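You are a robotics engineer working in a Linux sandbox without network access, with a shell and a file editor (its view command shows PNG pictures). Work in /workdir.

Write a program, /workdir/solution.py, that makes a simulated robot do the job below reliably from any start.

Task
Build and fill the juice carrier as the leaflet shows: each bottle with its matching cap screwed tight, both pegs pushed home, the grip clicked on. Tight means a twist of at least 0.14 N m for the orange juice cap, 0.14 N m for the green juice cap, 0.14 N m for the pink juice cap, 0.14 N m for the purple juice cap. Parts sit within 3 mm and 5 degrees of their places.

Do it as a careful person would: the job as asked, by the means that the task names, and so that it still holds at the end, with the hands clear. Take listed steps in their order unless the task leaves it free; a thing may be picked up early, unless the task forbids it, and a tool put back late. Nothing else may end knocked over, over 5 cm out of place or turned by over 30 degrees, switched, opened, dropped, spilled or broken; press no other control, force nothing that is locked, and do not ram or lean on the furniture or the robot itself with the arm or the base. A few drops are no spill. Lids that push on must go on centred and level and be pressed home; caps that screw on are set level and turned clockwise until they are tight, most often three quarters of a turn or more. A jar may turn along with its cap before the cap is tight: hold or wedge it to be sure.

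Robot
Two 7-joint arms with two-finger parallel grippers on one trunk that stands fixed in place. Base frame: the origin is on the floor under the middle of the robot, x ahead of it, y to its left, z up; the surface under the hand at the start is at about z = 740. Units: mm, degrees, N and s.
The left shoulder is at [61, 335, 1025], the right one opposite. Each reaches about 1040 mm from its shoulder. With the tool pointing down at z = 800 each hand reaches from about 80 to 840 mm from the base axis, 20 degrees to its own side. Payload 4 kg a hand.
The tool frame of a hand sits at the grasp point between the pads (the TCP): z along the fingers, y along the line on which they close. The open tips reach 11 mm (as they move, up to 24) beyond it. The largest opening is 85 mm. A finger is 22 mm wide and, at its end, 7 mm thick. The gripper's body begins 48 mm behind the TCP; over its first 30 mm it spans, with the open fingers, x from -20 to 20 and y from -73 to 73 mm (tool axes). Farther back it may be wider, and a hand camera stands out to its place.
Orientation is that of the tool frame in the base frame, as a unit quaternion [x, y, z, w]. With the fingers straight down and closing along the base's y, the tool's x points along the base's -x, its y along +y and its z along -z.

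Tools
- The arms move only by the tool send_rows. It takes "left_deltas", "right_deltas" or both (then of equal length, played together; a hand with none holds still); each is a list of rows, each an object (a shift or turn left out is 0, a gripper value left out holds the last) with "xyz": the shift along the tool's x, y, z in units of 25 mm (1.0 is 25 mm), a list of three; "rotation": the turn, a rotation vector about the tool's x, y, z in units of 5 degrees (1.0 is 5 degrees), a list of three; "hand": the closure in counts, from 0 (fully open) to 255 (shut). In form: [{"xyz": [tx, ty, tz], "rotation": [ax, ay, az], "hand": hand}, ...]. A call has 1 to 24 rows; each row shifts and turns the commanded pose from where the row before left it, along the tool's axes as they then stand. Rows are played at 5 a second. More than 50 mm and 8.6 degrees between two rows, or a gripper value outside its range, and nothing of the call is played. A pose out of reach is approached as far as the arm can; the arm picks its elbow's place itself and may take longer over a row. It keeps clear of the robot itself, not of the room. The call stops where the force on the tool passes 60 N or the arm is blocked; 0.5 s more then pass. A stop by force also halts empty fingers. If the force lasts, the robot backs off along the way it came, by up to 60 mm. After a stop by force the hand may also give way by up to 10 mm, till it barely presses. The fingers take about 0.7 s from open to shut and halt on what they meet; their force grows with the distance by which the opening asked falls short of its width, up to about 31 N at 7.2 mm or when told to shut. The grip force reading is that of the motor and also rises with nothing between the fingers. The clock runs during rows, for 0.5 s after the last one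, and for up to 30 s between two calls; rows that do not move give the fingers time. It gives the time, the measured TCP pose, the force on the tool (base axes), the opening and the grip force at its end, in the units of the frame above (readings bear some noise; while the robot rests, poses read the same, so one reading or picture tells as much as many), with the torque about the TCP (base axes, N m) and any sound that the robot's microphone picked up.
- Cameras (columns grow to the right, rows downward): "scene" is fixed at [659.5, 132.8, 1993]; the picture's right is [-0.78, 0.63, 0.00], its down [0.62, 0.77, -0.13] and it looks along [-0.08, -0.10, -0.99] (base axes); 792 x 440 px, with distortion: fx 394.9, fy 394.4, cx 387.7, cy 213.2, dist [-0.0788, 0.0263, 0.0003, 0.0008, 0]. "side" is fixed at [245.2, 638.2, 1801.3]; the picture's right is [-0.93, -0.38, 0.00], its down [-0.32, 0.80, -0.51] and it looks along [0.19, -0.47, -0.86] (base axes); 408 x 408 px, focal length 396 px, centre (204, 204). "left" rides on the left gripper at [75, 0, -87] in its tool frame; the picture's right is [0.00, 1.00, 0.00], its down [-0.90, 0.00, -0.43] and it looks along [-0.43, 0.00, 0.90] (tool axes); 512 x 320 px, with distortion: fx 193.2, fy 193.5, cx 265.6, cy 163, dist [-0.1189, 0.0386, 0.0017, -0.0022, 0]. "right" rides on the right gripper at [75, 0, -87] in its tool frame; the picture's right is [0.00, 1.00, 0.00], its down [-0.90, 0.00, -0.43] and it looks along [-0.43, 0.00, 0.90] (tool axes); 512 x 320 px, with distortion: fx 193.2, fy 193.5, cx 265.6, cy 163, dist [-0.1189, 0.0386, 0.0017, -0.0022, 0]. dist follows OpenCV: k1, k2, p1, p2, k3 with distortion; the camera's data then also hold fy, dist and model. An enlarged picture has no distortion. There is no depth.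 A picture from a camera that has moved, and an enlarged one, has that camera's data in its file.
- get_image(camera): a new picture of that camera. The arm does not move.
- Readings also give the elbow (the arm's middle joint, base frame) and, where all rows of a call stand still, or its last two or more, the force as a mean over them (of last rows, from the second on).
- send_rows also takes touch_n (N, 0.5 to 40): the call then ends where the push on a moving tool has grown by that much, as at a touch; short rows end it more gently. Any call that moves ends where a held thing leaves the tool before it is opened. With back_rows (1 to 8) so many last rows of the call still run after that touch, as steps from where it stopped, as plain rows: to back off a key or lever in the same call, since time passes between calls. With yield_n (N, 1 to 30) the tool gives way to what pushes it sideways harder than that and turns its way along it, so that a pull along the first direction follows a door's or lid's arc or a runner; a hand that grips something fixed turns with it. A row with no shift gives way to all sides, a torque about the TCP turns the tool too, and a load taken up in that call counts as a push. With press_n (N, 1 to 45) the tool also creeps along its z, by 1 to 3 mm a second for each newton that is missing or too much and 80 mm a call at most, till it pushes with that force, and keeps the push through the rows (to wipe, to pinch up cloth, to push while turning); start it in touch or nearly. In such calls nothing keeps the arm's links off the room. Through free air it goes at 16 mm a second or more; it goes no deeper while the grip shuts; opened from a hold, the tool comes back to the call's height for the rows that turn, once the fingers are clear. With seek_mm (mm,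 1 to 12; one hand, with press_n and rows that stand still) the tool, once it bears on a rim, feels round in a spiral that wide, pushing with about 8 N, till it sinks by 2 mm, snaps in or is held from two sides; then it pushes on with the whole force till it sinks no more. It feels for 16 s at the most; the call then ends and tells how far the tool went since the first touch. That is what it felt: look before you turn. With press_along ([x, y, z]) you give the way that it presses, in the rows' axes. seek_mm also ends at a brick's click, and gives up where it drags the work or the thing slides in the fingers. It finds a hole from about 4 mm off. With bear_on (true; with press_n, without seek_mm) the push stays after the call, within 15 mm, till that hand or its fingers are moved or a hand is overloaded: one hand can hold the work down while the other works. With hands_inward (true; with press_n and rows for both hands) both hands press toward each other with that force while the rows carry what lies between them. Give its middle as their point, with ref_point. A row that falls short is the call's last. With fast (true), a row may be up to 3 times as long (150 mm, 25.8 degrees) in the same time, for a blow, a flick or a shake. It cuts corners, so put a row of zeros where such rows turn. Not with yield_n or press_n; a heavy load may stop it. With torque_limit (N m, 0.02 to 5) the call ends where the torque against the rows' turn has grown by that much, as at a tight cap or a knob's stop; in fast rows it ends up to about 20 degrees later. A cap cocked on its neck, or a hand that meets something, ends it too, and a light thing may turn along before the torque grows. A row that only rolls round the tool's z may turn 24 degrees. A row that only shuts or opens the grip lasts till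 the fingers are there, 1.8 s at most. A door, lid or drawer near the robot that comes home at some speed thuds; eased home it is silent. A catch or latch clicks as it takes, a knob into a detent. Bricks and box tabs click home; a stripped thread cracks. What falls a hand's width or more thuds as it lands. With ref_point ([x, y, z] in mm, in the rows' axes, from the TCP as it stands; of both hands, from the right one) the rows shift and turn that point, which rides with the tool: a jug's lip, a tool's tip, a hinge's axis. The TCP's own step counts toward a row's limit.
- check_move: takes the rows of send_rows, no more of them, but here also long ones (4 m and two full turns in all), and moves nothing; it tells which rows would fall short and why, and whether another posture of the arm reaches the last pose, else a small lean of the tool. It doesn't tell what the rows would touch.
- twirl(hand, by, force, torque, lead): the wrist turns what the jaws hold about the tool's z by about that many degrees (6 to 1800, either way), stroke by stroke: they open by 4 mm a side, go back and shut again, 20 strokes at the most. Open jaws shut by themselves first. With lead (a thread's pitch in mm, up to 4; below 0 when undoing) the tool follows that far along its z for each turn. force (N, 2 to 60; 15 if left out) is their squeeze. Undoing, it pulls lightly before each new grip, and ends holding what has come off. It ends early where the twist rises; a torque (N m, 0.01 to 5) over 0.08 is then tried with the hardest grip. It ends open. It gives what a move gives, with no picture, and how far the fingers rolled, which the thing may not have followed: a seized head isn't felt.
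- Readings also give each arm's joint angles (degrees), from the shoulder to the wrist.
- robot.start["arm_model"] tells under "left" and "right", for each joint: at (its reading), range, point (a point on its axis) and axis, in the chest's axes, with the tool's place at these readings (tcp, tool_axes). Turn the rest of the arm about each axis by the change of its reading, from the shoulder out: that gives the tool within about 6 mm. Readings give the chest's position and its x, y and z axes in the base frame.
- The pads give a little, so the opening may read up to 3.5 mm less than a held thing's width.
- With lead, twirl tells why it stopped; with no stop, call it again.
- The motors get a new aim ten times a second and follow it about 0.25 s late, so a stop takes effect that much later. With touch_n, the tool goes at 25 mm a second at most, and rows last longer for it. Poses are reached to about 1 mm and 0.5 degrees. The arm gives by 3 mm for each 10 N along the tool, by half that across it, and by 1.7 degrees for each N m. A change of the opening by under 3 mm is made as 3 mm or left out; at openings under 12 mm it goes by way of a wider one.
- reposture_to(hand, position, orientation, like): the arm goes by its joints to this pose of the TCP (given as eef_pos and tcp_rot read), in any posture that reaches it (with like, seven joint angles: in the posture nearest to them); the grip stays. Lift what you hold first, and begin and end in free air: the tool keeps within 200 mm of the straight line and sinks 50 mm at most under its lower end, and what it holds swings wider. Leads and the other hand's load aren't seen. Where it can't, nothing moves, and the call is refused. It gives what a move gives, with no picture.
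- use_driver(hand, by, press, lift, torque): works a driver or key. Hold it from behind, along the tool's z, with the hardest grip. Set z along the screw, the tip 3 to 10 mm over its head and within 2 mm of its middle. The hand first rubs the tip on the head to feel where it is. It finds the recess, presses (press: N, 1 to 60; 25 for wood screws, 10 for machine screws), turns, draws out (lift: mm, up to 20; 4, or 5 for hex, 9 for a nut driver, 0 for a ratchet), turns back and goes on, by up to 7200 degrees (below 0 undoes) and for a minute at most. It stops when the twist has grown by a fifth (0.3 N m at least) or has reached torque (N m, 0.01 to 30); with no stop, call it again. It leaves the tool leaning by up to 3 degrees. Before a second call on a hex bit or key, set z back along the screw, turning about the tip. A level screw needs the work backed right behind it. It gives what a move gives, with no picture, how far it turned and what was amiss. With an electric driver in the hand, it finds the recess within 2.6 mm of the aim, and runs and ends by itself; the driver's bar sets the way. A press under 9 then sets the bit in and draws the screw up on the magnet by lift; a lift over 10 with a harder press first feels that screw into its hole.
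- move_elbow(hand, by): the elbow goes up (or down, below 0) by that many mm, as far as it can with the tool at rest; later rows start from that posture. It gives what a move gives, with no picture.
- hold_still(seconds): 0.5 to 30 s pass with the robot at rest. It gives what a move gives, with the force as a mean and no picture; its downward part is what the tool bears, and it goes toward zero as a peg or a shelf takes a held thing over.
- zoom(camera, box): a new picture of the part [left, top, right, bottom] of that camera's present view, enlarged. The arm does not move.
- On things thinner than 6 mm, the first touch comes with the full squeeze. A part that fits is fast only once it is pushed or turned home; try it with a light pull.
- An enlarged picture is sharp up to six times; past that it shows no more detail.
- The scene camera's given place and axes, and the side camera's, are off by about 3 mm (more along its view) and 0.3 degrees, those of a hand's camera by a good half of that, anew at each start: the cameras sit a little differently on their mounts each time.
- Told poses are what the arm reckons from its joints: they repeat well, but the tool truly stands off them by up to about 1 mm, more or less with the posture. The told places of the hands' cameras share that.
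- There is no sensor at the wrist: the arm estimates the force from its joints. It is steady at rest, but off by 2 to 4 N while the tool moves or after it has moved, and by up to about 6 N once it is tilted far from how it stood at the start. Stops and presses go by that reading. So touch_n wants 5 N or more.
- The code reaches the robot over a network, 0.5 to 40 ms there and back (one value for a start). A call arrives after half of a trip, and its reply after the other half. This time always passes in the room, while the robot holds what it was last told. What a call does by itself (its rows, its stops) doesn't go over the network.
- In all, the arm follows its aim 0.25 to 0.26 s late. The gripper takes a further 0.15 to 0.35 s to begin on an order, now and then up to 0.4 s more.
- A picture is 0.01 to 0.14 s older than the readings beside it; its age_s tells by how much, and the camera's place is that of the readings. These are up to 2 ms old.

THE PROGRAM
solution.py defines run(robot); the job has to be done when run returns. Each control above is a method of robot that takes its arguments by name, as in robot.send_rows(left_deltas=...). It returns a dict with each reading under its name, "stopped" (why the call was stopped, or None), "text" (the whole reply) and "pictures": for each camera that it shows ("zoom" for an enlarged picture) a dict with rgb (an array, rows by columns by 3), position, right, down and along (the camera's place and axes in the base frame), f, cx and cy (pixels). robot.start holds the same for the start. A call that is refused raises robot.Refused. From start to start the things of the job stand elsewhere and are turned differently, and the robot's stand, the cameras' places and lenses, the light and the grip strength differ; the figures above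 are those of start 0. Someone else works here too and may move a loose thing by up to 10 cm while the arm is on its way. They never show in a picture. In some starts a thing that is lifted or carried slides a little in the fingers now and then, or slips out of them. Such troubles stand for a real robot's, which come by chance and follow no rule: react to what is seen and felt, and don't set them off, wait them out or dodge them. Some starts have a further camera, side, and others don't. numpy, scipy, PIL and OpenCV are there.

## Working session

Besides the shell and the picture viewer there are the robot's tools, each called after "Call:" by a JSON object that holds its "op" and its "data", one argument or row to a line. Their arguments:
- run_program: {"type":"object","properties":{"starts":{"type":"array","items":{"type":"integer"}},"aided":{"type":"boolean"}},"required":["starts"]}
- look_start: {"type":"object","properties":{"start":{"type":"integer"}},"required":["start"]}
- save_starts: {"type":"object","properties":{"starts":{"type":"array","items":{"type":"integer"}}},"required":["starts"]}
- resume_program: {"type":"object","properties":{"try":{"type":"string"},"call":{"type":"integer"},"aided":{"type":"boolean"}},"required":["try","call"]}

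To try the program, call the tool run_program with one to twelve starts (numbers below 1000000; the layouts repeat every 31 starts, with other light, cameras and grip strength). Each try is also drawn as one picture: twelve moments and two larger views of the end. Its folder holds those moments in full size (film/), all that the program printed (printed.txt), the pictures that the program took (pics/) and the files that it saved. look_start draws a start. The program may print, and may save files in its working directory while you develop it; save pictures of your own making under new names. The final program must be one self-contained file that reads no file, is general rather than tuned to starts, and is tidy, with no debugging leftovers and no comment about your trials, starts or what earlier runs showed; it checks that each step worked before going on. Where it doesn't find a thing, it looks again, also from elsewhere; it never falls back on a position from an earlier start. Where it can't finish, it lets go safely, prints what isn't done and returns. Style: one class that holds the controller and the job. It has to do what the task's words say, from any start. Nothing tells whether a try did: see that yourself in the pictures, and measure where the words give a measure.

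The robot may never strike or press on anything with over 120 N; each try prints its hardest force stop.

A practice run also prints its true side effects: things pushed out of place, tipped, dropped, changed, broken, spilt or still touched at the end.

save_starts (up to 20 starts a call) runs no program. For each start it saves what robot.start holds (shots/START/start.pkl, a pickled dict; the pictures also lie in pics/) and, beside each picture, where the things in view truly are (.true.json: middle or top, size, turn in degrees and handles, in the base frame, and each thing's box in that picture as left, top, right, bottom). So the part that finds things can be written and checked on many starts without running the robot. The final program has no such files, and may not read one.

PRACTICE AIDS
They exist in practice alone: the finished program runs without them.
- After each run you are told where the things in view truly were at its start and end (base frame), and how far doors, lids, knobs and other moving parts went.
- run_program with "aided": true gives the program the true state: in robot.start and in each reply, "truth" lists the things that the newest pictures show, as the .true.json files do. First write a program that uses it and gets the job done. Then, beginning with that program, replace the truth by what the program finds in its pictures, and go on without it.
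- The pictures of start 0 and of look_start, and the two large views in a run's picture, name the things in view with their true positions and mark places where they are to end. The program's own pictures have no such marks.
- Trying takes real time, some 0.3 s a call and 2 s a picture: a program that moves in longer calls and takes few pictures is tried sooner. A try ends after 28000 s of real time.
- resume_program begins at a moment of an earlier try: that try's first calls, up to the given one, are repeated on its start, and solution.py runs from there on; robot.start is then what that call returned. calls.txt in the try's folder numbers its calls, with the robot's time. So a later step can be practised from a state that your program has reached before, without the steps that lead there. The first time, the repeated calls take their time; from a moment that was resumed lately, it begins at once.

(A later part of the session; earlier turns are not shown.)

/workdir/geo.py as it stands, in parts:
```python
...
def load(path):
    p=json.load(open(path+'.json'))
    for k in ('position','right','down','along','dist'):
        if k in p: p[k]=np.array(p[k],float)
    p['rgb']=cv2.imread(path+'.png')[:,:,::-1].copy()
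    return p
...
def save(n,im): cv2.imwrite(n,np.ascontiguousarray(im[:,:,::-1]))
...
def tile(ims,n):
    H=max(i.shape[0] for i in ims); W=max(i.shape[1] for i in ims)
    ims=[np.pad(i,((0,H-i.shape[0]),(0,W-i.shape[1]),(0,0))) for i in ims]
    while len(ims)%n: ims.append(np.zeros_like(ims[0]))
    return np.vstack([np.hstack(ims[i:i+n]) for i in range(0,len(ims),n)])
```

```bash
cd /workdir && ls && cat vis.py
```

```text
explib.py
geo.py
pics
runs
shots
solution.py
start0
t1.py
t2.py
t3.py
tmp
vis.py
import numpy as np, cv2
from scipy.spatial import ConvexHull
from scipy.spatial.transform import Rotation

X, Y, Z = np.eye(3)

# ---------------------------------------------------------------- frames
def frame(position=(0, 0, 0), yaw=0.0):
    T = np.eye(4)
    T[:3, :3] = Rotation.from_euler("z", yaw, degrees=True).as_matrix()
    T[:3, 3] = position
    return T

def turn(rotvec, about=(0, 0, 0)):
    T = np.eye(4)
    T[:3, :3] = Rotation.from_rotvec(rotvec, degrees=True).as_matrix()
    T[:3, 3] = about - T[:3, :3] @ about
    return T

def apply(T, points):
    return np.asarray(points, float) @ T[:3, :3].T + T[:3, 3]

inv = np.linalg.inv

def yaw_of(T):
    return np.degrees(np.arctan2(T[1, 0] - T[0, 1], T[0, 0] + T[1, 1]))

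def rotvec_of(T):
    return Rotation.from_matrix(T[:3, :3]).as_rotvec(degrees=True)

def unit(v):
    return v / np.maximum(np.linalg.norm(v, axis=-1, keepdims=True), 1e-9)

# ---------------------------------------------------------------- shapes
def box(x, y, z):
    return np.array([(a, b, c) for a in x for b in y for c in z], float)

def plate(outline, thickness):
    return np.array([(x, y, z) for x, z in outline for y in (-thickness / 2, thickness / 2)], float)

def ring(radius, z, half=0.0, n=24):
    a = (np.arange(n) + 0.5) * 2 * np.pi / n
    c, s = np.cos(a), np.sin(a)
    r = radius / np.cos(np.pi / n / 1.5)
    return np.c_[r * c + half * np.sign(c), r * s + half * np.sign(s), np.full(n, z)]

def shape(*pieces, spacing=3.0, bevel=0.5):
    hulls = [ConvexHull(p) for p in pieces]
    planes = [np.unique(h.equations.round(5), axis=0) for h in hulls]
    rows = []
    for k, hull in enumerate(hulls):
        found = []
        for i, neighbours in enumerate(hull.neighbors):
            for j in neighbours[neighbours > i]:
                n1, n2 = hull.equations[i, :3], hull.equations[j, :3]
                if n1 @ n2 > 0.9999:
                    continue
                a, b = hull.points[np.intersect1d(hull.simplices[i], hull.simplices[j])]
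                n = max(1, int(np.linalg.norm(b - a) / spacing))
                found += [np.r_[a + (b - a) * (t + 0.5) / n, unit(b - a), n1, n2] for t in range(n)]
        found = np.array(found)
        for other in planes[:k] + planes[k + 1:]:
            found = found[(found[:, :3] @ other[:, :3].T + other[:, 3]).max(1) > 0.4]
        rows.append(found)
    return {"planes": planes, "edges": np.vstack(rows).reshape(-1, 4, 3), "bevel": bevel, "corners": np.vstack(pieces)}

# ---------------------------------------------------------------- pictures
def as_view(picture):
    view = dict(picture)
    pose = np.eye(4)
    pose[:3, :3] = Rotation.from_matrix(np.c_[picture["right"], picture["down"], picture["along"]]).as_matrix()
    pose[:3, 3] = picture["position"]
    view["pose"] = pose
    rgb = cv2.GaussianBlur(picture["rgb"].astype(np.float32), (0, 0), 1.0)
    r, g, b = np.log(rgb + 25).transpose(2, 0, 1)
    view["tones"] = np.dstack([0.25 * (r + g + b), r - b, 1.2 * g - 0.6 * (r + b)])
    return view

def project(view, points):
    p = apply(inv(view["pose"]), points)
    depth = np.maximum(p[..., 2], 1.0)
    x, y = p[..., 0] / depth, p[..., 1] / depth
    if "dist" in view:
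        k1, k2, p1, p2, _ = view["dist"]
        r2 = x * x + y * y
        k = 1 + k1 * r2 + k2 * r2 * r2
        x, y = x * k + 2 * p1 * x * y + p2 * (r2 + 2 * x * x), y * k + p1 * (r2 + 2 * y * y) + 2 * p2 * x * y
    return np.stack([view["cx"] + view["f"] * x, view["cy"] + view.get("fy", view["f"]) * y], -1) - 0.5

def sample(image, uv):
    uv = uv.astype(np.float32)
    return cv2.remap(image, uv[..., 0], uv[..., 1], cv2.INTER_LINEAR, borderMode=cv2.BORDER_REPLICATE)

def hidden(points, eye, model, pose):
    back = inv(pose)
    start = apply(back, points)
    way = apply(back, eye) - start
    result = np.zeros(len(points), bool)
    for planes in model["planes"]:
        offset, rate = start @ planes[:, :3].T + planes[:, 3], way @ planes[:, :3].T
        t = -offset / np.where(np.abs(rate) < 1e-9, 1e-9, rate)
        enter = np.where(rate <= -1e-9, t, 0).max(1).clip(0)
        leave = np.where(rate > -1e-9, t, 1).min(1).clip(None, 1)
        result |= enter < leave
    return result

def visible_edges(view, model, pose, others=()):
    eye = view["pose"][:3, 3]
    point = apply(pose, model["edges"][:, 0])
    along, n1, n2 = (model["edges"][:, 1:] @ pose[:3, :3].T).transpose(1, 0, 2)
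    sight = unit(eye - point)
    f1, f2, bend = (n1 * sight).sum(1), (n2 * sight).sum(1), (n1 * n2).sum(1)
    outline = f1 * f2 <= 0
    keep = (outline | ((f1 > 0.12) & (f2 > 0.12) & (bend < 0.5))) & (np.abs((along * sight).sum(1)) < 0.95)
    outward = unit(n1 + n2)
    across = unit(np.cross(along, sight))
    across *= np.sign((across * outward).sum(1))[:, None]
    point = point + model["bevel"] * (np.where(outline[:, None], across, outward) - (n1 + n2) / (1 + bend)[:, None])
    point, along, outward = point[keep], along[keep], outward[keep]
    uv = project(view, point)
    height, width = view["rgb"].shape[:2]
    keep = (uv > 3).all(1) & (uv < (width - 4, height - 4)).all(1) & ((point - eye) @ view["pose"][:3, 2] > 20)
    for body, place in [(model, pose), *others]:
        keep[keep] = ~hidden(point[keep] + (0.5 * model["bevel"] + 0.3) * outward[keep], eye, body, place)
    return point[keep], along[keep]

def edge_profiles(view, point, along, reach):
    uv = project(view, point)
    tangent = unit(project(view, point + 0.1 * along) - uv)
    normal = tangent[:, ::-1] * (1, -1)
    steps = np.arange(-reach - 1, reach + 1.1, 0.5)
    line = uv[:, None] + steps[None, :, None] * normal[:, None]
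    tones = sum(sample(view["tones"], line + s * tangent[:, None]) for s in (-2, 0, 2)) / 3
    strength = np.linalg.norm(tones[:, 4:] - tones[:, :-4], axis=2) / 2
    return uv, normal, strength

def nearest_peaks(strength, expected, window):
    mid = strength.shape[1] // 2
    left, centre, right = strength[:, :-2], strength[:, 1:-1], strength[:, 2:]
    offset = (np.arange(1, strength.shape[1] - 1) - mid) / 2
    offset = offset + 0.25 * (left - right) / np.minimum(left - 2 * centre + right, -1e-9)
    worth = np.where((centre >= left) & (centre > right), centre / (centre + 0.03), 0)
    best = (worth * np.exp(-0.5 * ((offset - expected[:, None]) / window).clip(-9, 9) ** 2)).argmax(1)
    rows = np.arange(len(best))
    return np.where(worth[rows, best] > 0, offset[rows, best], mid), worth[rows, best]

def moved(pose, axes, step):
    return axes @ frame(step[:3]) @ turn(step[3:]) @ inv(axes) @ pose

def fit(model, pose, views, spread, axes=None, others=(), tries=3000):
    """Pose at which the model's edges lie on the pictures' edges.

    spread: expected error as shifts (mm) and turns (degrees) in the frame axes.
    """
    axes = pose if axes is None else axes
    spread = np.asarray(spread, float)
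    rng = np.random.default_rng(0)
    state = np.zeros(6)
    result = {"pose": pose, "support": 0.0, "matches": [], "count": 0}
    for scatter in (1.0, 0.3, 0.0, 0.0):
        now = moved(pose, axes, state * spread)
        nudges = [moved(pose, axes, (state + 0.01 * e) * spread) @ inv(now) for e in np.eye(6)]
        parts = []
        for view in views:
            point, along = visible_edges(view, model, now, others)
            if len(point):
                uv = project(view, point)
                flow = np.stack([project(view, apply(n, point)) - uv for n in nudges], 2) / 0.01
                parts.append((view, point, along, flow))
        if sum(len(p[1]) for p in parts) < 12:
            return result
        reach = int(min(70, 6 + 2.5 * scatter * max(np.linalg.norm(p[3], axis=(1, 2)).mean() for p in parts)))
        probes = [edge_profiles(view, point, along, reach) for view, point, along, _ in parts]
        J = np.vstack([np.einsum("nk,nkj->nj", probe[1], part[3]) for probe, part in zip(probes, parts)])
        strength = np.vstack([probe[2] for probe in probes])
        step = np.zeros(6)
        if scatter:
            step = best_step(J, strength, state, scatter, tries, rng)
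        for window in (2.0, 1.5, 1.0, 1.0, 1.0):
            found, worth = nearest_peaks(strength, J @ step, window)
            weight = 0.5 * worth ** 2 / (1 + ((found - J @ step) / (0.7 * window)) ** 2) ** 2
            H = J.T @ (J * weight[:, None]) + np.eye(6)
            step = np.linalg.solve(H, J.T @ (weight * found) - state)
        state = state + step
    hit = (np.abs(found - J @ step) < 1.0) & (worth > 0.25)
    cuts = np.cumsum([len(p[1]) for p in parts])[:-1]
    matches = [(part[0], apply(inv(now), part[1]), probe[0] + f[:, None] * probe[1], probe[1], w)
               for part, probe, f, w in zip(parts, probes, np.split(found, cuts), np.split(weight, cuts))]
    return {"pose": moved(pose, axes, state * spread), "support": hit.mean(), "count": len(hit), "matches": matches,
            "doubt": np.sqrt(np.diag(inv(H))) * spread, "step": state * spread}

def best_step(J, strength, state, scatter, tries, rng):
    pick = rng.permutation(len(J))[:300]
    J, worth = J[pick], (strength / (strength + 0.03))[pick].astype(np.float32)
    mid = worth.shape[1] // 2
    rows = np.arange(len(J))
    steps = np.vstack([np.zeros(6), 1.2 * scatter * rng.standard_normal((tries, 6))])
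    size = scatter * np.linalg.norm(J, axis=1).mean()
    for shrink in (0.35, 0.17, 0.08, 0.04, 0.02):
        blur = max(0.7, 0.8 * shrink * size)
        table = cv2.GaussianBlur(cv2.dilate(worth, np.ones((1, 2 * int(blur) + 1))), (0, 1), 1.5 * blur)
        table -= table.mean(1, keepdims=True)
        table[:, [0, -1]] = 0
        index = np.rint(mid + 2 * steps @ J.T).astype(int).clip(0, 2 * mid)
        score = table[rows, index].mean(1) - 0.002 * ((steps + state) ** 2).sum(1)
        elite = steps[np.argsort(-score)[:30]]
        steps = np.vstack([elite, np.repeat(elite, 25, 0) + shrink * scatter * rng.standard_normal((750, 6))])
    return elite[0]

def draw(view, res, k=0, scale=2):
    im = cv2.resize(view["rgb"], None, fx=scale, fy=scale, interpolation=cv2.INTER_CUBIC).copy()
    for v, P, uv, n, w in res["matches"]:
        if v is view:
            q = project(view, apply(res["pose"], P))
            for a, b, nn, ww in zip(q, uv, n, w):
                ok = abs((a - b) @ nn) < 1 and ww > 0.01
                cv2.circle(im, tuple(int(round(t * 16)) for t in (a + 0.5) * scale - 0.5), 20, (0, 255, 0) if ok else (255, 0, 0), -1, cv2.LINE_AA, 4)
    return im
```

```bash
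cd /workdir && cat geo.py explib.py t1.py t3.py
```

```text
import numpy as np, cv2, json, pickle
def load(path):
    p=json.load(open(path+'.json'))
    for k in ('position','right','down','along','dist'):
        if k in p: p[k]=np.array(p[k],float)
    p['rgb']=cv2.imread(path+'.png')[:,:,::-1].copy()
    return p
def proj(p, X):
    d = np.asarray(X,float)-p['position']
    z=d@p['along']; x=d@p['right']/z; y=d@p['down']/z
    if 'dist' in p:
        k1,k2,p1,p2,k3=p['dist']; r2=x*x+y*y
        s=1+k1*r2+k2*r2*r2
        x,y=x*s+2*p1*x*y+p2*(r2+2*x*x), y*s+p1*(r2+2*y*y)+2*p2*x*y
    return np.stack([p['cx']+p['f']*x, p['cy']+p.get('fy',p['f'])*y],-1)
def ray(p,uv):
    uv=np.asarray(uv,float)
    x=(uv[...,0]-p['cx'])/p['f']; y=(uv[...,1]-p['cy'])/p.get('fy',p['f'])
    if 'dist' in p:
        k1,k2,p1,p2,k3=p['dist']; x0,y0=x,y
        for _ in range(30):
            r2=x*x+y*y; s=1+k1*r2+k2*r2*r2
            x,y=(x0-2*p1*x*y-p2*(r2+2*x*x))/s,(y0-p1*(r2+2*y*y)-2*p2*x*y)/s
    return x[...,None]*p['right']+y[...,None]*p['down']+p['along']
def onz(p,uv,z):
    d=ray(p,uv); t=(z-p['position'][2])/d[...,2]
    return p['position']+t[...,None]*d
def tri(*obs):
    A=np.zeros((3,3)); b=np.zeros(3)
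    for p,uv in obs:
        d=ray(p,uv); d/=np.linalg.norm(d); M=np.eye(3)-np.outer(d,d); A+=M; b+=M@p['position']
    return np.linalg.solve(A,b)
def rect(p,o,u,v,ur,vr,s):
    a=np.arange(ur[0],ur[1],1/s); b=np.arange(vr[0],vr[1],1/s)
    X=np.asarray(o,float)+a[None,:,None]*np.asarray(u,float)+b[:,None,None]*np.asarray(v,float)
    m=proj(p,X).astype(np.float32)
    return cv2.remap(p['rgb'],m[...,0],m[...,1],cv2.INTER_CUBIC)
def save(n,im): cv2.imwrite(n,np.ascontiguousarray(im[:,:,::-1]))
def grid(im,ur,vr,s,step=10):
    im=np.ascontiguousarray(im)
    for u in range(int(np.ceil(ur[0]/step))*step,int(ur[1]),step):
        x=int(round((u-ur[0])*s)); im[::4,x]=(0,255,255); cv2.putText(im,str(u),(x+1,10),0,0.35,(255,0,0),1)
    for v in range(int(np.ceil(vr[0]/step))*step,int(vr[1]),step):
        y=int(round((v-vr[0])*s)); im[y,::4]=(0,255,255); cv2.putText(im,str(v),(0,y-1),0,0.35,(255,0,0),1)
    return im
def rg(p,o,u,v,ur,vr,s,step=10): return grid(rect(p,o,u,v,ur,vr,s),ur,vr,s,step)
def ax(yaw):
    a=np.radians(yaw); return np.array([np.cos(a),np.sin(a),0]),np.array([-np.sin(a),np.cos(a),0]),np.array([0,0,1.])
def tile(ims,n):
    H=max(i.shape[0] for i in ims); W=max(i.shape[1] for i in ims)
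    ims=[np.pad(i,((0,H-i.shape[0]),(0,W-i.shape[1]),(0,0))) for i in ims]
    while len(ims)%n: ims.append(np.zeros_like(ims[0]))
    return np.vstack([np.hstack(ims[i:i+n]) for i in range(0,len(ims),n)])
import numpy as np, cv2, pickle, json, time
from scipy.spatial.transform import Rotation as R
def proj(p, X):
    d = np.asarray(X,float)-p['position']
    z=d@p['along']; x=d@p['right']/z; y=d@p['down']/z
    if 'dist' in p:
        k1,k2,p1,p2,k3=p['dist']; r2=x*x+y*y
        s=1+k1*r2+k2*r2*r2
        x,y=x*s+2*p1*x*y+p2*(r2+2*x*x), y*s+p1*(r2+2*y*y)+2*p2*x*y
    return np.stack([p['cx']+p['f']*x, p['cy']+p.get('fy',p['f'])*y],-1)
def down(yaw=0,pitch=0):
    return R.from_euler('z',yaw,degrees=True)*R.from_euler('y',-pitch,degrees=True)*R.from_quat([0,1,0,0])
class E:
    def __init__(s,robot):
        s.r=robot; s.last=robot.start; s.n=0
    def pose(s,h): return np.array(s.last[h+'_eef_pos'],float), R.from_quat(s.last[h+'_tcp_rot'])
    def note(s,r):
        s.last=r; return r
    def rows(s,h,p,q,step=48,astep=8.3,hand=None):
        p0,q0=s.pose(h); p=np.asarray(p,float)
        rv=(q0.inv()*q).as_rotvec(degrees=True)
        n=int(max(1,np.ceil(np.linalg.norm(p-p0)/step),np.ceil(np.linalg.norm(rv)/astep)))
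        rows=[]
        for i in range(n):
            qi=q0*R.from_rotvec(rv*i/n,degrees=True)
            row={'xyz':list(qi.inv().apply((p-p0)/n)/25),'rotation':list(rv/n/5)}
            if hand is not None: row['hand']=hand
            rows.append(row)
        return rows
    def move(s,h,p,q=None,step=48,hand=None,**kw):
        if q is None: q=s.pose(h)[1]
        rows=s.rows(h,p,q,step,hand=hand)
        for i in range(0,len(rows),24):
            t=time.time()
            r=s.note(s.r.send_rows(**{h+'_deltas':rows[i:i+24]},**kw))
            if r['stopped']: print('STOP',r['stopped']); break
        pp,qq=s.pose(h)
        print(h,'to',np.round(p,1),'err',np.round(pp-p,1),round(np.degrees((qq.inv()*q).magnitude()),2),'F',r[h+'_wrist_force'],'gap',r[h+'_finger_gap'],'t',r['clock'],'J',r[h+'_joint angles'],list(r.get('pictures',{})))
        return r
    def zoom(s,name,cam,box):
        r=s.r.zoom(camera=cam,box=[int(round(b)) for b in box]); p=r['pictures']['zoom']; s.keep(name,p); return p
    def img(s,name,cam):
        p=s.r.get_image(camera=cam)['pictures'][cam]; s.keep(name,p); return p
    def keep(s,name,p):
        cv2.imwrite(name+'.png',np.ascontiguousarray(p['rgb'][:,:,::-1]))
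        json.dump({k:(v.tolist() if hasattr(v,'tolist') else v) for k,v in p.items() if k!='rgb'},open(name+'.json','w'))
    def zoomat(s,name,cam,full,X,rad):
        X=np.asarray(X,float)
        c=proj(full,X); w=rad*full['f']/((X-full['position'])@full['along'])
        H,W=full['rgb'].shape[:2]
        return s.zoom(name,cam,[max(0,c[0]-w),max(0,c[1]-w),min(W,c[0]+w),min(H,c[1]+w)])
def lookpose(X,dist,yaw,elev_from_vertical,off=5):
    """camera looks at X from dist, direction yaw, angle from vertical; off = angle of the ray from tool z"""
    a=np.radians(elev_from_vertical); y=np.radians(yaw)
    d=np.array([np.sin(a)*np.cos(y),np.sin(a)*np.sin(y),-np.cos(a)])
    q=down(yaw,elev_from_vertical-off)
    return np.asarray(X,float)-d*dist-q.apply([75,0,-87]),q
def view(e,h,name,X,dist,yaw,el,rad,off=15):
    p,q=lookpose(X,dist,yaw,el,off)
    e.move(h,p,q)
    f=e.img(name+'_full',h)
    e.zoomat(name,h,f,X,rad)
    return f
from vis import *
import geo, time
def base(wi=63.5,wo=71.5,li=57.5,hy=73,top=78,g0=4.5,g1=58.8,g2=65.8,fl=10,rh=16,ltop=78,bevel=0.7):
    P=[box((-wo,wo),(-hy,hy),(0,fl))]
    for s in (-1,1):
        P.append(box((s*wi,s*wo),(-hy,hy),(fl,top)))
        for t in (-1,1):
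            P.append(box((s*li,s*wi),(t*g0,t*g1),(fl,ltop)))
            P.append(box((s*li,s*wi),(t*g2,t*hy),(fl,ltop)))
    return shape(*P,bevel=bevel)
if __name__=='__main__':
    M=base(); ims=[]
    for n in ('b0','b1','b2','b3'):
        v=as_view(geo.load('runs/006_start0/'+n)); t=time.time()
        r=fit(M,frame((422,-170,740),-35),[v],(2,2,2,.5,.5,.5),axes=v['pose'])
        print(n,r['support'],r['count'],r['step'].round(2),r['doubt'].round(2),r['pose'][:3,3].round(2),round(yaw_of(r['pose']),2),time.time()-t)
        ims.append(draw(v,r,scale=1.5))
    geo.save('tmp/a.png',geo.tile(ims,2))
from vis import *
import geo, os, json
import matplotlib; matplotlib.use('Agg'); import matplotlib.pyplot as plt
S=sorted(int(x) for x in os.listdir('shots'))
pts={}
for i in S:
  for cam in ('scene','left','right'):
    v=as_view(geo.load(f'shots/{i}/pics/000_{cam}'))
    T=json.load(open(f'shots/{i}/pics/000_{cam}.true.json'))['things']
    g=np.stack(np.meshgrid(np.arange(330,780,10),np.arange(-500,550,10),[740]),-1).reshape(-1,3)
    uv=project(v,g); H,W=v['rgb'].shape[:2]; uv=uv[(uv>0).all(1)&(uv<(W-1,(H-1) if cam=='scene' else 170)).all(1)]
    L=np.log(v['rgb'].astype(np.float32)+8)
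    w=np.median(sample(L,uv[None])[0],0)
    for t in T:
        n=t['name']; P=frame((*t['centre'][:2],740),t['yaw'])
        loc={'cap':[(0,0,14),(5,0,14),(0,5,14)],'bottle':[(20,0,90),(0,20,90),(-20,0,90),(0,-20,90)],'base':[(32,32,12),(-32,32,12),(32,-32,12),(-32,-32,12)],'peg':[(10,0,16)],'board':[(0,0,120)]}.get(n.split()[-1])
        if loc is None: continue
        uv=project(v,apply(P,loc))
        if cam!='scene' and uv[:,1].max()>175: continue
        c=sample(L,uv[None])[0]-w
        pts.setdefault(n,[]).extend(c)
fig,ax=plt.subplots(1,2,figsize=(16,7.5))
col={'carrier base':'tan','handle board':'gold','locking peg':'saddlebrown','mango juice bottle':'orange','lime juice bottle':'yellowgreen','guava juice bottle':'salmon','grape juice bottle':'purple','orange juice cap':'red','green juice cap':'green','pink juice cap':'deeppink'}
for n,c in pts.items():
    c=np.array(c); a=c[:,0]-(c[:,1]+c[:,2])/2; b=(c[:,1]-c[:,2])*.866
    ax[0].scatter(a,b,s=6,c=col[n]); s=np.hypot(a,b); k=s>.15
    ax[1].scatter(np.degrees(np.arctan2(b,a))[k],c.max(1)[k],s=6,c=col[n])
for a in ax: a.grid()
plt.tight_layout(); plt.savefig('tmp/a.png',dpi=85)
```

View /workdir/start0/pics/000_scene.png

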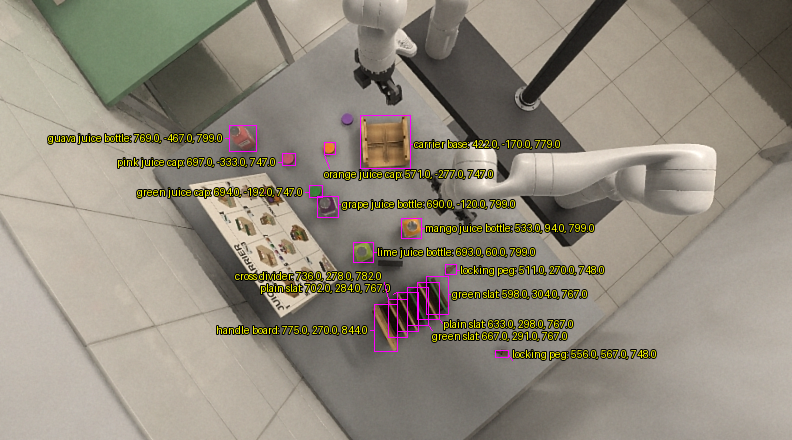

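```bash
cd /workdir && ls shots/0 shots/0/pics runs/* | head -150; cat shots/0/pics/000_scene.true.json | head -c 2500
```

```text
runs/002_start1:
pics

runs/003_start0:
base.png
base_left.png
base_right.png
base_side.png
calls.txt
film
film.png
leaf.png
leaf_side.png
pics
printed.txt
rack.png
rack_side.png
solution.py

runs/004_start0:
calls.txt
film
film.png
full0.json
full0.png
leaf_00.json
leaf_00.png
leaf_01.json
leaf_01.png
leaf_02.json
leaf_02.png
leaf_03.json
leaf_03.png
leaf_10.json
leaf_10.png
leaf_11.json
leaf_11.png
leaf_12.json
leaf_12.png
leaf_13.json
leaf_13.png
leaf_20.json
leaf_20.png
leaf_21.json
leaf_21.png
leaf_22.json
leaf_22.png
leaf_23.json
leaf_23.png
leaf_all.json
leaf_all.png
pics
printed.txt
solution.py

runs/005_start1:
calls.txt
film
film.png
full0.json
full0.png
leaf.json
leaf.png
pics
printed.txt
solution.py

runs/005_start2:
calls.txt
film
film.png
full0.json
full0.png
leaf.json
leaf.png
pics
printed.txt
solution.py

runs/005_start3:
calls.txt
film
film.png
full0.json
full0.png
leaf.json
leaf.png
pics
printed.txt
solution.py

runs/005_start4:
calls.txt
film
film.png
full0.json
full0.png
leaf.json
leaf.png
pics
printed.txt
solution.py

runs/005_start5:
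calls.txt
film
film.png
full0.json
full0.png
leaf.json
leaf.png
pics
printed.txt
solution.py

runs/005_start6:
calls.txt
film
film.png
full0.json
full0.png
leaf.json
leaf.png
pics
printed.txt
solution.py

runs/006_start0:
b0.json
b0.png
b0_full.json
b0_full.png
b1.json
b1.png
b1_full.json
b1_full.png
b2.json
b2.png
b2_full.json
b2_full.png
b3.json
b3.png
b3_full.json
b3_full.png
bot.json
bot.png
bot2.json
bot2.png
bot2_full.json
bot2_full.png
{"time_s": 0.0, "things": [{"name": "carrier base", "centre": [422.0, -170.0, 779.0], "size": [143.0, 146.0, 78.0], "yaw": -35.0, "tilt": 0, "foot_top_z": [740.0, 818.0], "box": [360, 115, 410, 168]}, {"name": "plain slat", "centre": [633.0, 298.0, 767.0], "size": [126.0, 6.0, 30.0], "yaw": -101.0, "tilt": 0, "foot_top_z": [752.0, 782.0], "box": [417, 282, 439, 319]}, {"name": "green slat", "centre": [598.0, 304.0, 767.0], "size": [126.0, 6.0, 30.0], "yaw": -101.0, "tilt": 0, "foot_top_z": [752.0, 782.0], "box": [426, 276, 448, 314]}, {"name": "plain slat", "centre": [702.0, 284.0, 767.0], "size": [126.0, 6.0, 30.0], "yaw": -101.0, "tilt": 0, "foot_top_z": [752.0, 782.0], "box": [397, 292, 418, 331]}, {"name": "green slat", "centre": [667.0, 291.0, 767.0], "size": [126.0, 6.0, 30.0], "yaw": -101.0, "tilt": 0, "foot_top_z": [752.0, 782.0], "box": [407, 287, 428, 325]}, {"name": "cross divider", "centre": [736.0, 278.0, 782.0], "size": [116.0, 6.0, 60.0], "yaw": -101.0, "tilt": 0, "foot_top_z": [752.0, 812.0], "box": [388, 299, 407, 337]}, {"name": "handle board", "centre": [775.0, 270.0, 844.0], "size": [126.0, 8.0, 185.0], "yaw": -101.0, "tilt": 0, "foot_top_z": [752.0, 937.0], "box": [374, 304, 397, 351]}, {"name": "locking peg", "centre": [556.0, 567.0, 748.0], "size": [38.0, 16.0, 16.0], "yaw": 132.0, "tilt": 0, "foot_top_z": [740.0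, 756.0], "box": [495, 350, 508, 357]}, {"name": "locking peg", "centre": [511.0, 270.0, 748.0], "size": [38.0, 16.0, 16.0], "yaw": -5.0, "tilt": 0, "foot_top_z": [740.0, 756.0], "box": [445, 264, 456, 274]}, {"name": "mango juice bottle", "centre": [533.0, 94.0, 799.0], "size": [48.0, 48.0, 118.0], "yaw": -21.0, "tilt": 0, "foot_top_z": [740.0, 858.0], "box": [401, 218, 421, 238]}, {"name": "lime juice bottle", "centre": [693.0, 60.0, 799.0], "size": [48.0, 48.0, 118.0], "yaw": -17.0, "tilt": 0, "foot_top_z": [740.0, 858.0], "box": [353, 242, 373, 262]}, {"name": "guava juice bottle", "centre": [769.0, -467.0, 799.0], "size": [48.0, 48.0, 118.0], "yaw": 80.0, "tilt": 0, "foot_top_z": [740.0, 858.0], "box": [229, 125, 256, 151]}, {"name": "grape juice bottle", "centre": [690.0, -120.0, 799.0], "size": [48.0, 48.0, 118.0], "yaw": 160.0, "tilt": 0, "foot_top_z": [740.0, 858.0], "box": [317, 196, 338, 217]}, {"name": "orange juice cap", "centre": [571.0, -277.0, 747.0], "size": [37.0, 37.0, 14.0], "yaw": -49.0, "tilt": 0, "foot_top_z": [740.0, 754.0], "box": [324, 142, 335, 154]}, {"name": "green juice cap", "centre": [694.0, -1
```

```bash
cd /workdir && ls runs/006_start0 runs/007_start0 runs/008_start* runs/009_start* | grep -v json | tr '\n' ' '
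```

```text
runs/006_start0: b0.png b0_full.png b1.png b1_full.png b2.png b2_full.png b3.png b3_full.png bot.png bot2.png bot2_full.png bot_full.png calls.txt cap.png cap_full.png film film.png g0.png g0_full.png h0.png h0_full.png h1.png h1_full.png p0.png p0_full.png p1.png p1_full.png pics printed.txt sc.png solution.py  runs/007_start0: calls.txt f0.png f255.png film film.png held.png pics printed.txt solution.py z0.png z255.png  runs/008_start0: calls.txt film film.png log.pkl pics printed.txt solution.py  runs/009_start4: calls.txt film film.png g0.png g0_full.png g1.png g1_full.png pics printed.txt r0.png r0_full.png r0b.png r1.png r1_full.png solution.py 
```

View /workdir/runs/004_start0/leaf_all.png

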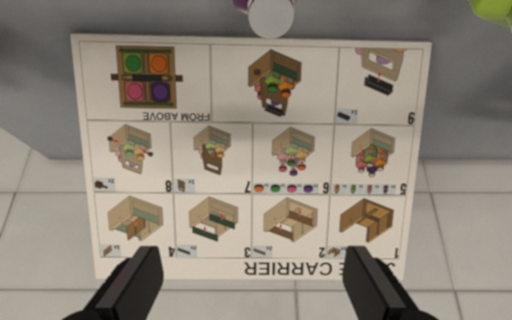

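```bash
cd /workdir && python3 -c "
import geo
ims=[geo.load(p)['rgb'] for p in ['runs/009_start4/r0','runs/009_start4/r1','runs/009_start4/g0','runs/009_start4/g1','runs/006_start0/h0','runs/006_start0/g0','runs/006_start0/p0','runs/006_start0/b0','runs/006_start0/bot']]
geo.save('tmp/a.png',geo.tile(ims,3))"
```

```text
(no output)
```

View /workdir/tmp/a.png

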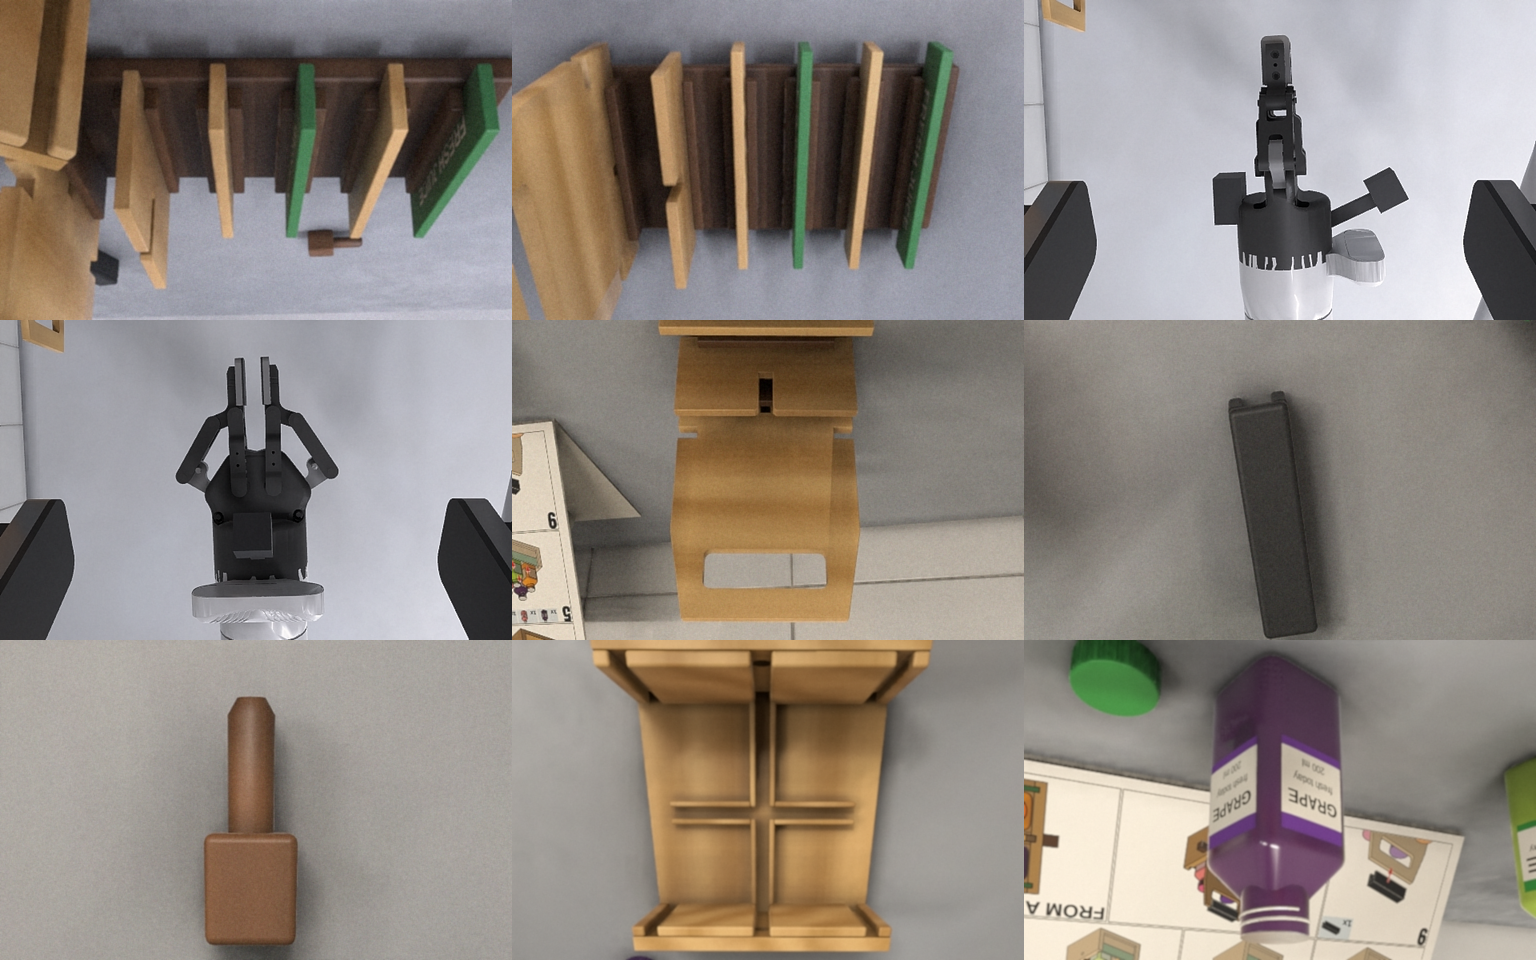

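```bash
cd /workdir && python3 -c "
import geo,cv2,pickle,json,numpy as np
a=geo.load('runs/009_start4/g1')['rgb'][20:280,150:360]
b=geo.load('runs/009_start4/g0')['rgb'][20:280,180:390]
geo.save('tmp/a.png',cv2.resize(np.hstack([a,b]),None,fx=3,fy=3,interpolation=cv2.INTER_CUBIC))
s=pickle.load(open('shots/0/start.pkl','rb'))
print(s.keys()); print(s['arm_model']['left'])
print({k:v for k,v in s['pictures']['left'].items() if k!='rgb'})
print({k:v for k,v in json.load(open('runs/006_start0/b0.json')).items()})
print({k:v for k,v in json.load(open('runs/006_start0/b0_full.json')).items()})
for i in range(19):
    T={}
    for t in json.load(open(f'shots/{i}/pics/000_scene.true.json'))['things']: T.setdefault(t['name'],[]).append(t)
    def d(t,s=1): return int(np.hypot(t['centre'][0]-61,t['centre'][1]-335*s))
    o=[i]
    for n in ('cross divider','handle board'):
        for t in T.get(n,[]): o+=[n[:3],t['centre'][:2],int(t['yaw']),d(t)]
    o+=['pegs',[d(t) for t in T.get('locking peg',[])],'caps',[d(T[k][0],-1) for k in T if k.endswith('cap')],'bot',[d(T[k][0],-1) for k in T if k.endswith('bottle')]]
    print(*o)
"; cat runs/009_start4/solution.py | tail -25
```

```text
dict_keys(['stopped', 'text', 'clock', 'left_eef_pos', 'left_tcp_rot', 'left_wrist_force', 'left_moment', 'left_finger_gap', 'left_gripper_force', 'left_joint angles', 'left_elbow', 'right_eef_pos', 'right_tcp_rot', 'right_wrist_force', 'right_moment', 'right_finger_gap', 'right_gripper_force', 'right_joint angles', 'right_elbow', 'chest position', 'chest axes', 'pictures', 'arm_model'])
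{'at': [6.41, 23.42, -34.82, 83.85, 13.46, 76.94, 137.96], 'range': [[-175.0, 175.0], [-126.0, 126.0], [-175.0, 175.0], [2.0, 145.0], [-175.0, 175.0], [-117.0, 117.0], [-175.0, 175.0]], 'point': [[60.0, 330.0, -128.4], [60.6, 335.3, 0.0], [144.4, 332.3, 193.0], [223.6, 318.2, 387.5], [370.5, 177.4, 341.9], [447.0, 108.1, 317.9], [446.8, 108.0, 150.5]], 'axis': [[0.0, 0.0, -1.0], [0.1116, 0.9938, 0.0], [0.395, -0.0443, 0.9176], [0.6122, 0.7574, -0.2269], [0.7233, -0.6524, -0.2261], [0.6697, 0.7426, -0.0002], [-0.0002, 0.0, -1.0]], 'slides': [False, False, False, False, False, False, False], 'tcp': [446.8, 108.0, 8.4], 'tool_axes': [[-1.0, 0.0001, 0.0002], [0.0001, 1.0, 0.0], [-0.0002, 0.0, -1.0]]}
{'position': array([ 372.1,  107.7, 1119.5]), 'right': array([-0.001 ,  1.    , -0.0012]), 'down': array([0.9024, 0.0014, 0.4309]), 'along': array([ 4.309e-01, -7.000e-04, -9.024e-01]), 'f': 193.2, 'cx': 265.6, 'cy': 163.0, 'fy': 193.5, 'dist': array([-0.1189,  0.0386,  0.0017, -0.0022,  0.    ]), 'model': 'radial', 'age_s': 0.036}
{'position': [422.9, -170.6, 1039.4], 'right': [0.5732, 0.8194, -0.0029], 'down': [0.7406, -0.5166, 0.4298], 'along': [0.3506, -0.2485, -0.903], 'f': 399.3, 'cx': 253.7, 'cy': 361.2, 'age_s': 0.02}
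{'position': [422.9, -170.5, 1039.5], 'right': [0.5731, 0.8194, -0.0031], 'down': [0.7407, -0.5165, 0.4298], 'along': [0.3506, -0.2486, -0.9029], 'f': 193.2, 'cx': 265.6, 'cy': 163.0, 'fy': 193.5, 'dist': [-0.1189, 0.0386, 0.0017, -0.0022, 0.0], 'model': 'radial', 'age_s': 0.033}
0 cro [736.0, 278.0] -101 677 han [775.0, 270.0] -101 716 pegs [546, 454] caps [513, 648, 636] bot [637, 745, 720, 664]
1 cro [749.0, 235.0] -89 695 han [789.0, 235.0] -89 734 pegs [422, 576] caps [582, 762, 589] bot [684, 557, 519, 764]
2 cro [665.0, 338.0] -83 604 han [704.0, 342.0] -83 643 pegs [517, 729] caps [613, 527, 388] bot [677, 651, 656, 618]
3 cro [730.0, 313.0] -82 669 han [769.0, 319.0] -82 708 pegs [495, 560] caps [724, 466, 666] bot [572, 849, 571, 533]
4 cro [617.0, 253.0] -96 562 han [657.0, 248.0] -96 602 pegs [751, 476] caps [703, 624, 509] bot [578, 378, 830, 531]
5 cro [577.0, 170.0] -79 541 han [616.0, 178.0] -79 576 pegs [918, 409] caps [592, 377, 614] bot [770, 671, 390, 527]
6 cro [679.0, 169.0] -120 639 han [713.0, 149.0] -120 678 pegs [804, 699] caps [722, 763, 704] bot [734, 666, 394, 510]
7 cro [730.0, 273.0] -77 671 han [769.0, 282.0] -77 709 pegs [561, 658] caps [403, 531, 638] bot [720, 363, 727, 493]
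8 cro [696.0, 187.0] -83 652 han [735.0, 192.0] -83 689 pegs [525, 612] caps [623, 426, 450] bot [657, 421, 683, 622]
9 cro [725.0, 295.0] -98 665 han [764.0, 289.0] -98 704 pegs [425, 604] caps [644, 602, 542] bot [483, 740, 709, 563]
10 cro [717.0, 115.0] -93 691 han [757.0, 113.0] -93 730 pegs [584, 701] caps [619, 697, 627] bot [510, 530, 600, 551]
11 cro [776.0, 239.0] -85 721 han [815.0, 242.0] -85 759 pegs [464, 418] caps [552, 517, 642] bot [613, 633, 759, 504]
12 cro [719.0, 187.0] -90 674 han [759.0, 187.0] -90 713 pegs [711, 452] caps [353, 597, 520] bot [705, 501, 585, 611]
13 cro [677.0, 180.0] -98 635 han [717.0, 174.0] -98 675 pegs [461, 736] caps [651, 796, 499] bot [687, 571, 567, 489]
14 cro [678.0, 305.0] -71 617 han [715.0, 318.0] -71 654 pegs [760, 397] caps [387, 491, 690] bot [505, 694, 801, 492]
15 cro [713.0, 278.0] -77 654 han [752.0, 287.0] -77 692 pegs [608, 476] caps [708, 472, 665] bot [349, 701, 450, 578]
16 cro [699.0, 357.0] -77 638 han [738.0, 366.0] -77 677 pegs [708, 582] caps [518, 726, 517] bot [645, 690, 710, 560]
17 cro [694.0, 290.0] -94 634 han [734.0, 287.0] -94 674 pegs [666, 577] caps [457, 443, 480] bot [546, 757, 757, 379]
18 cro [636.0, 312.0] -95 575 han [676.0, 309.0] -95 615 pegs [777, 667] caps [556, 555, 559] bot [764, 800, 464, 463]
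    p,q=lookpose(X,dist,yaw,el,off)
    e.move(h,p,q)
    f=e.img(name+'_full',h)
    e.zoomat(name,h,f,X,rad)
    return f
def run(robot):
    e=E(robot)
    T={t['name']:t for t in robot.start['truth']}
    c=np.array(T['cross divider']['centre']); yaw=T['cross divider']['yaw']+180
    n=np.array([np.cos(np.radians(yaw-90)),np.sin(np.radians(yaw-90)),0])
    e.move('right',[400,-300,1050],down(0))
    e.move('left',[450,250,1060],down(yaw))
    X=c-50*n; X[2]=765
    f=view(e,'left','r0',X,330,yaw,65,75,20)
    e.zoomat('r0b','left',f,c+20*n-[0,0,20],35)
    f=view(e,'left','r1',X,330,yaw,20,90,10)
    e.move('left',[400,150,1060],down(yaw))
    # gripper silhouettes
    e.move('left',[430,120,1000],down(0),hand=215)
    e.move('right',[300,-330,1000],down(60))
    e.move('right',[430,-170,1060],down(90,75))
    f=e.img('g0_full','right'); e.zoomat('g0','right',f,[430,120,1070],125)
    e.move('left',[430,120,1000],down(90))
    f=e.img('g1_full','right'); e.zoomat('g1','right',f,[430,120,1070],125)
    print(e.pose('left'))
```

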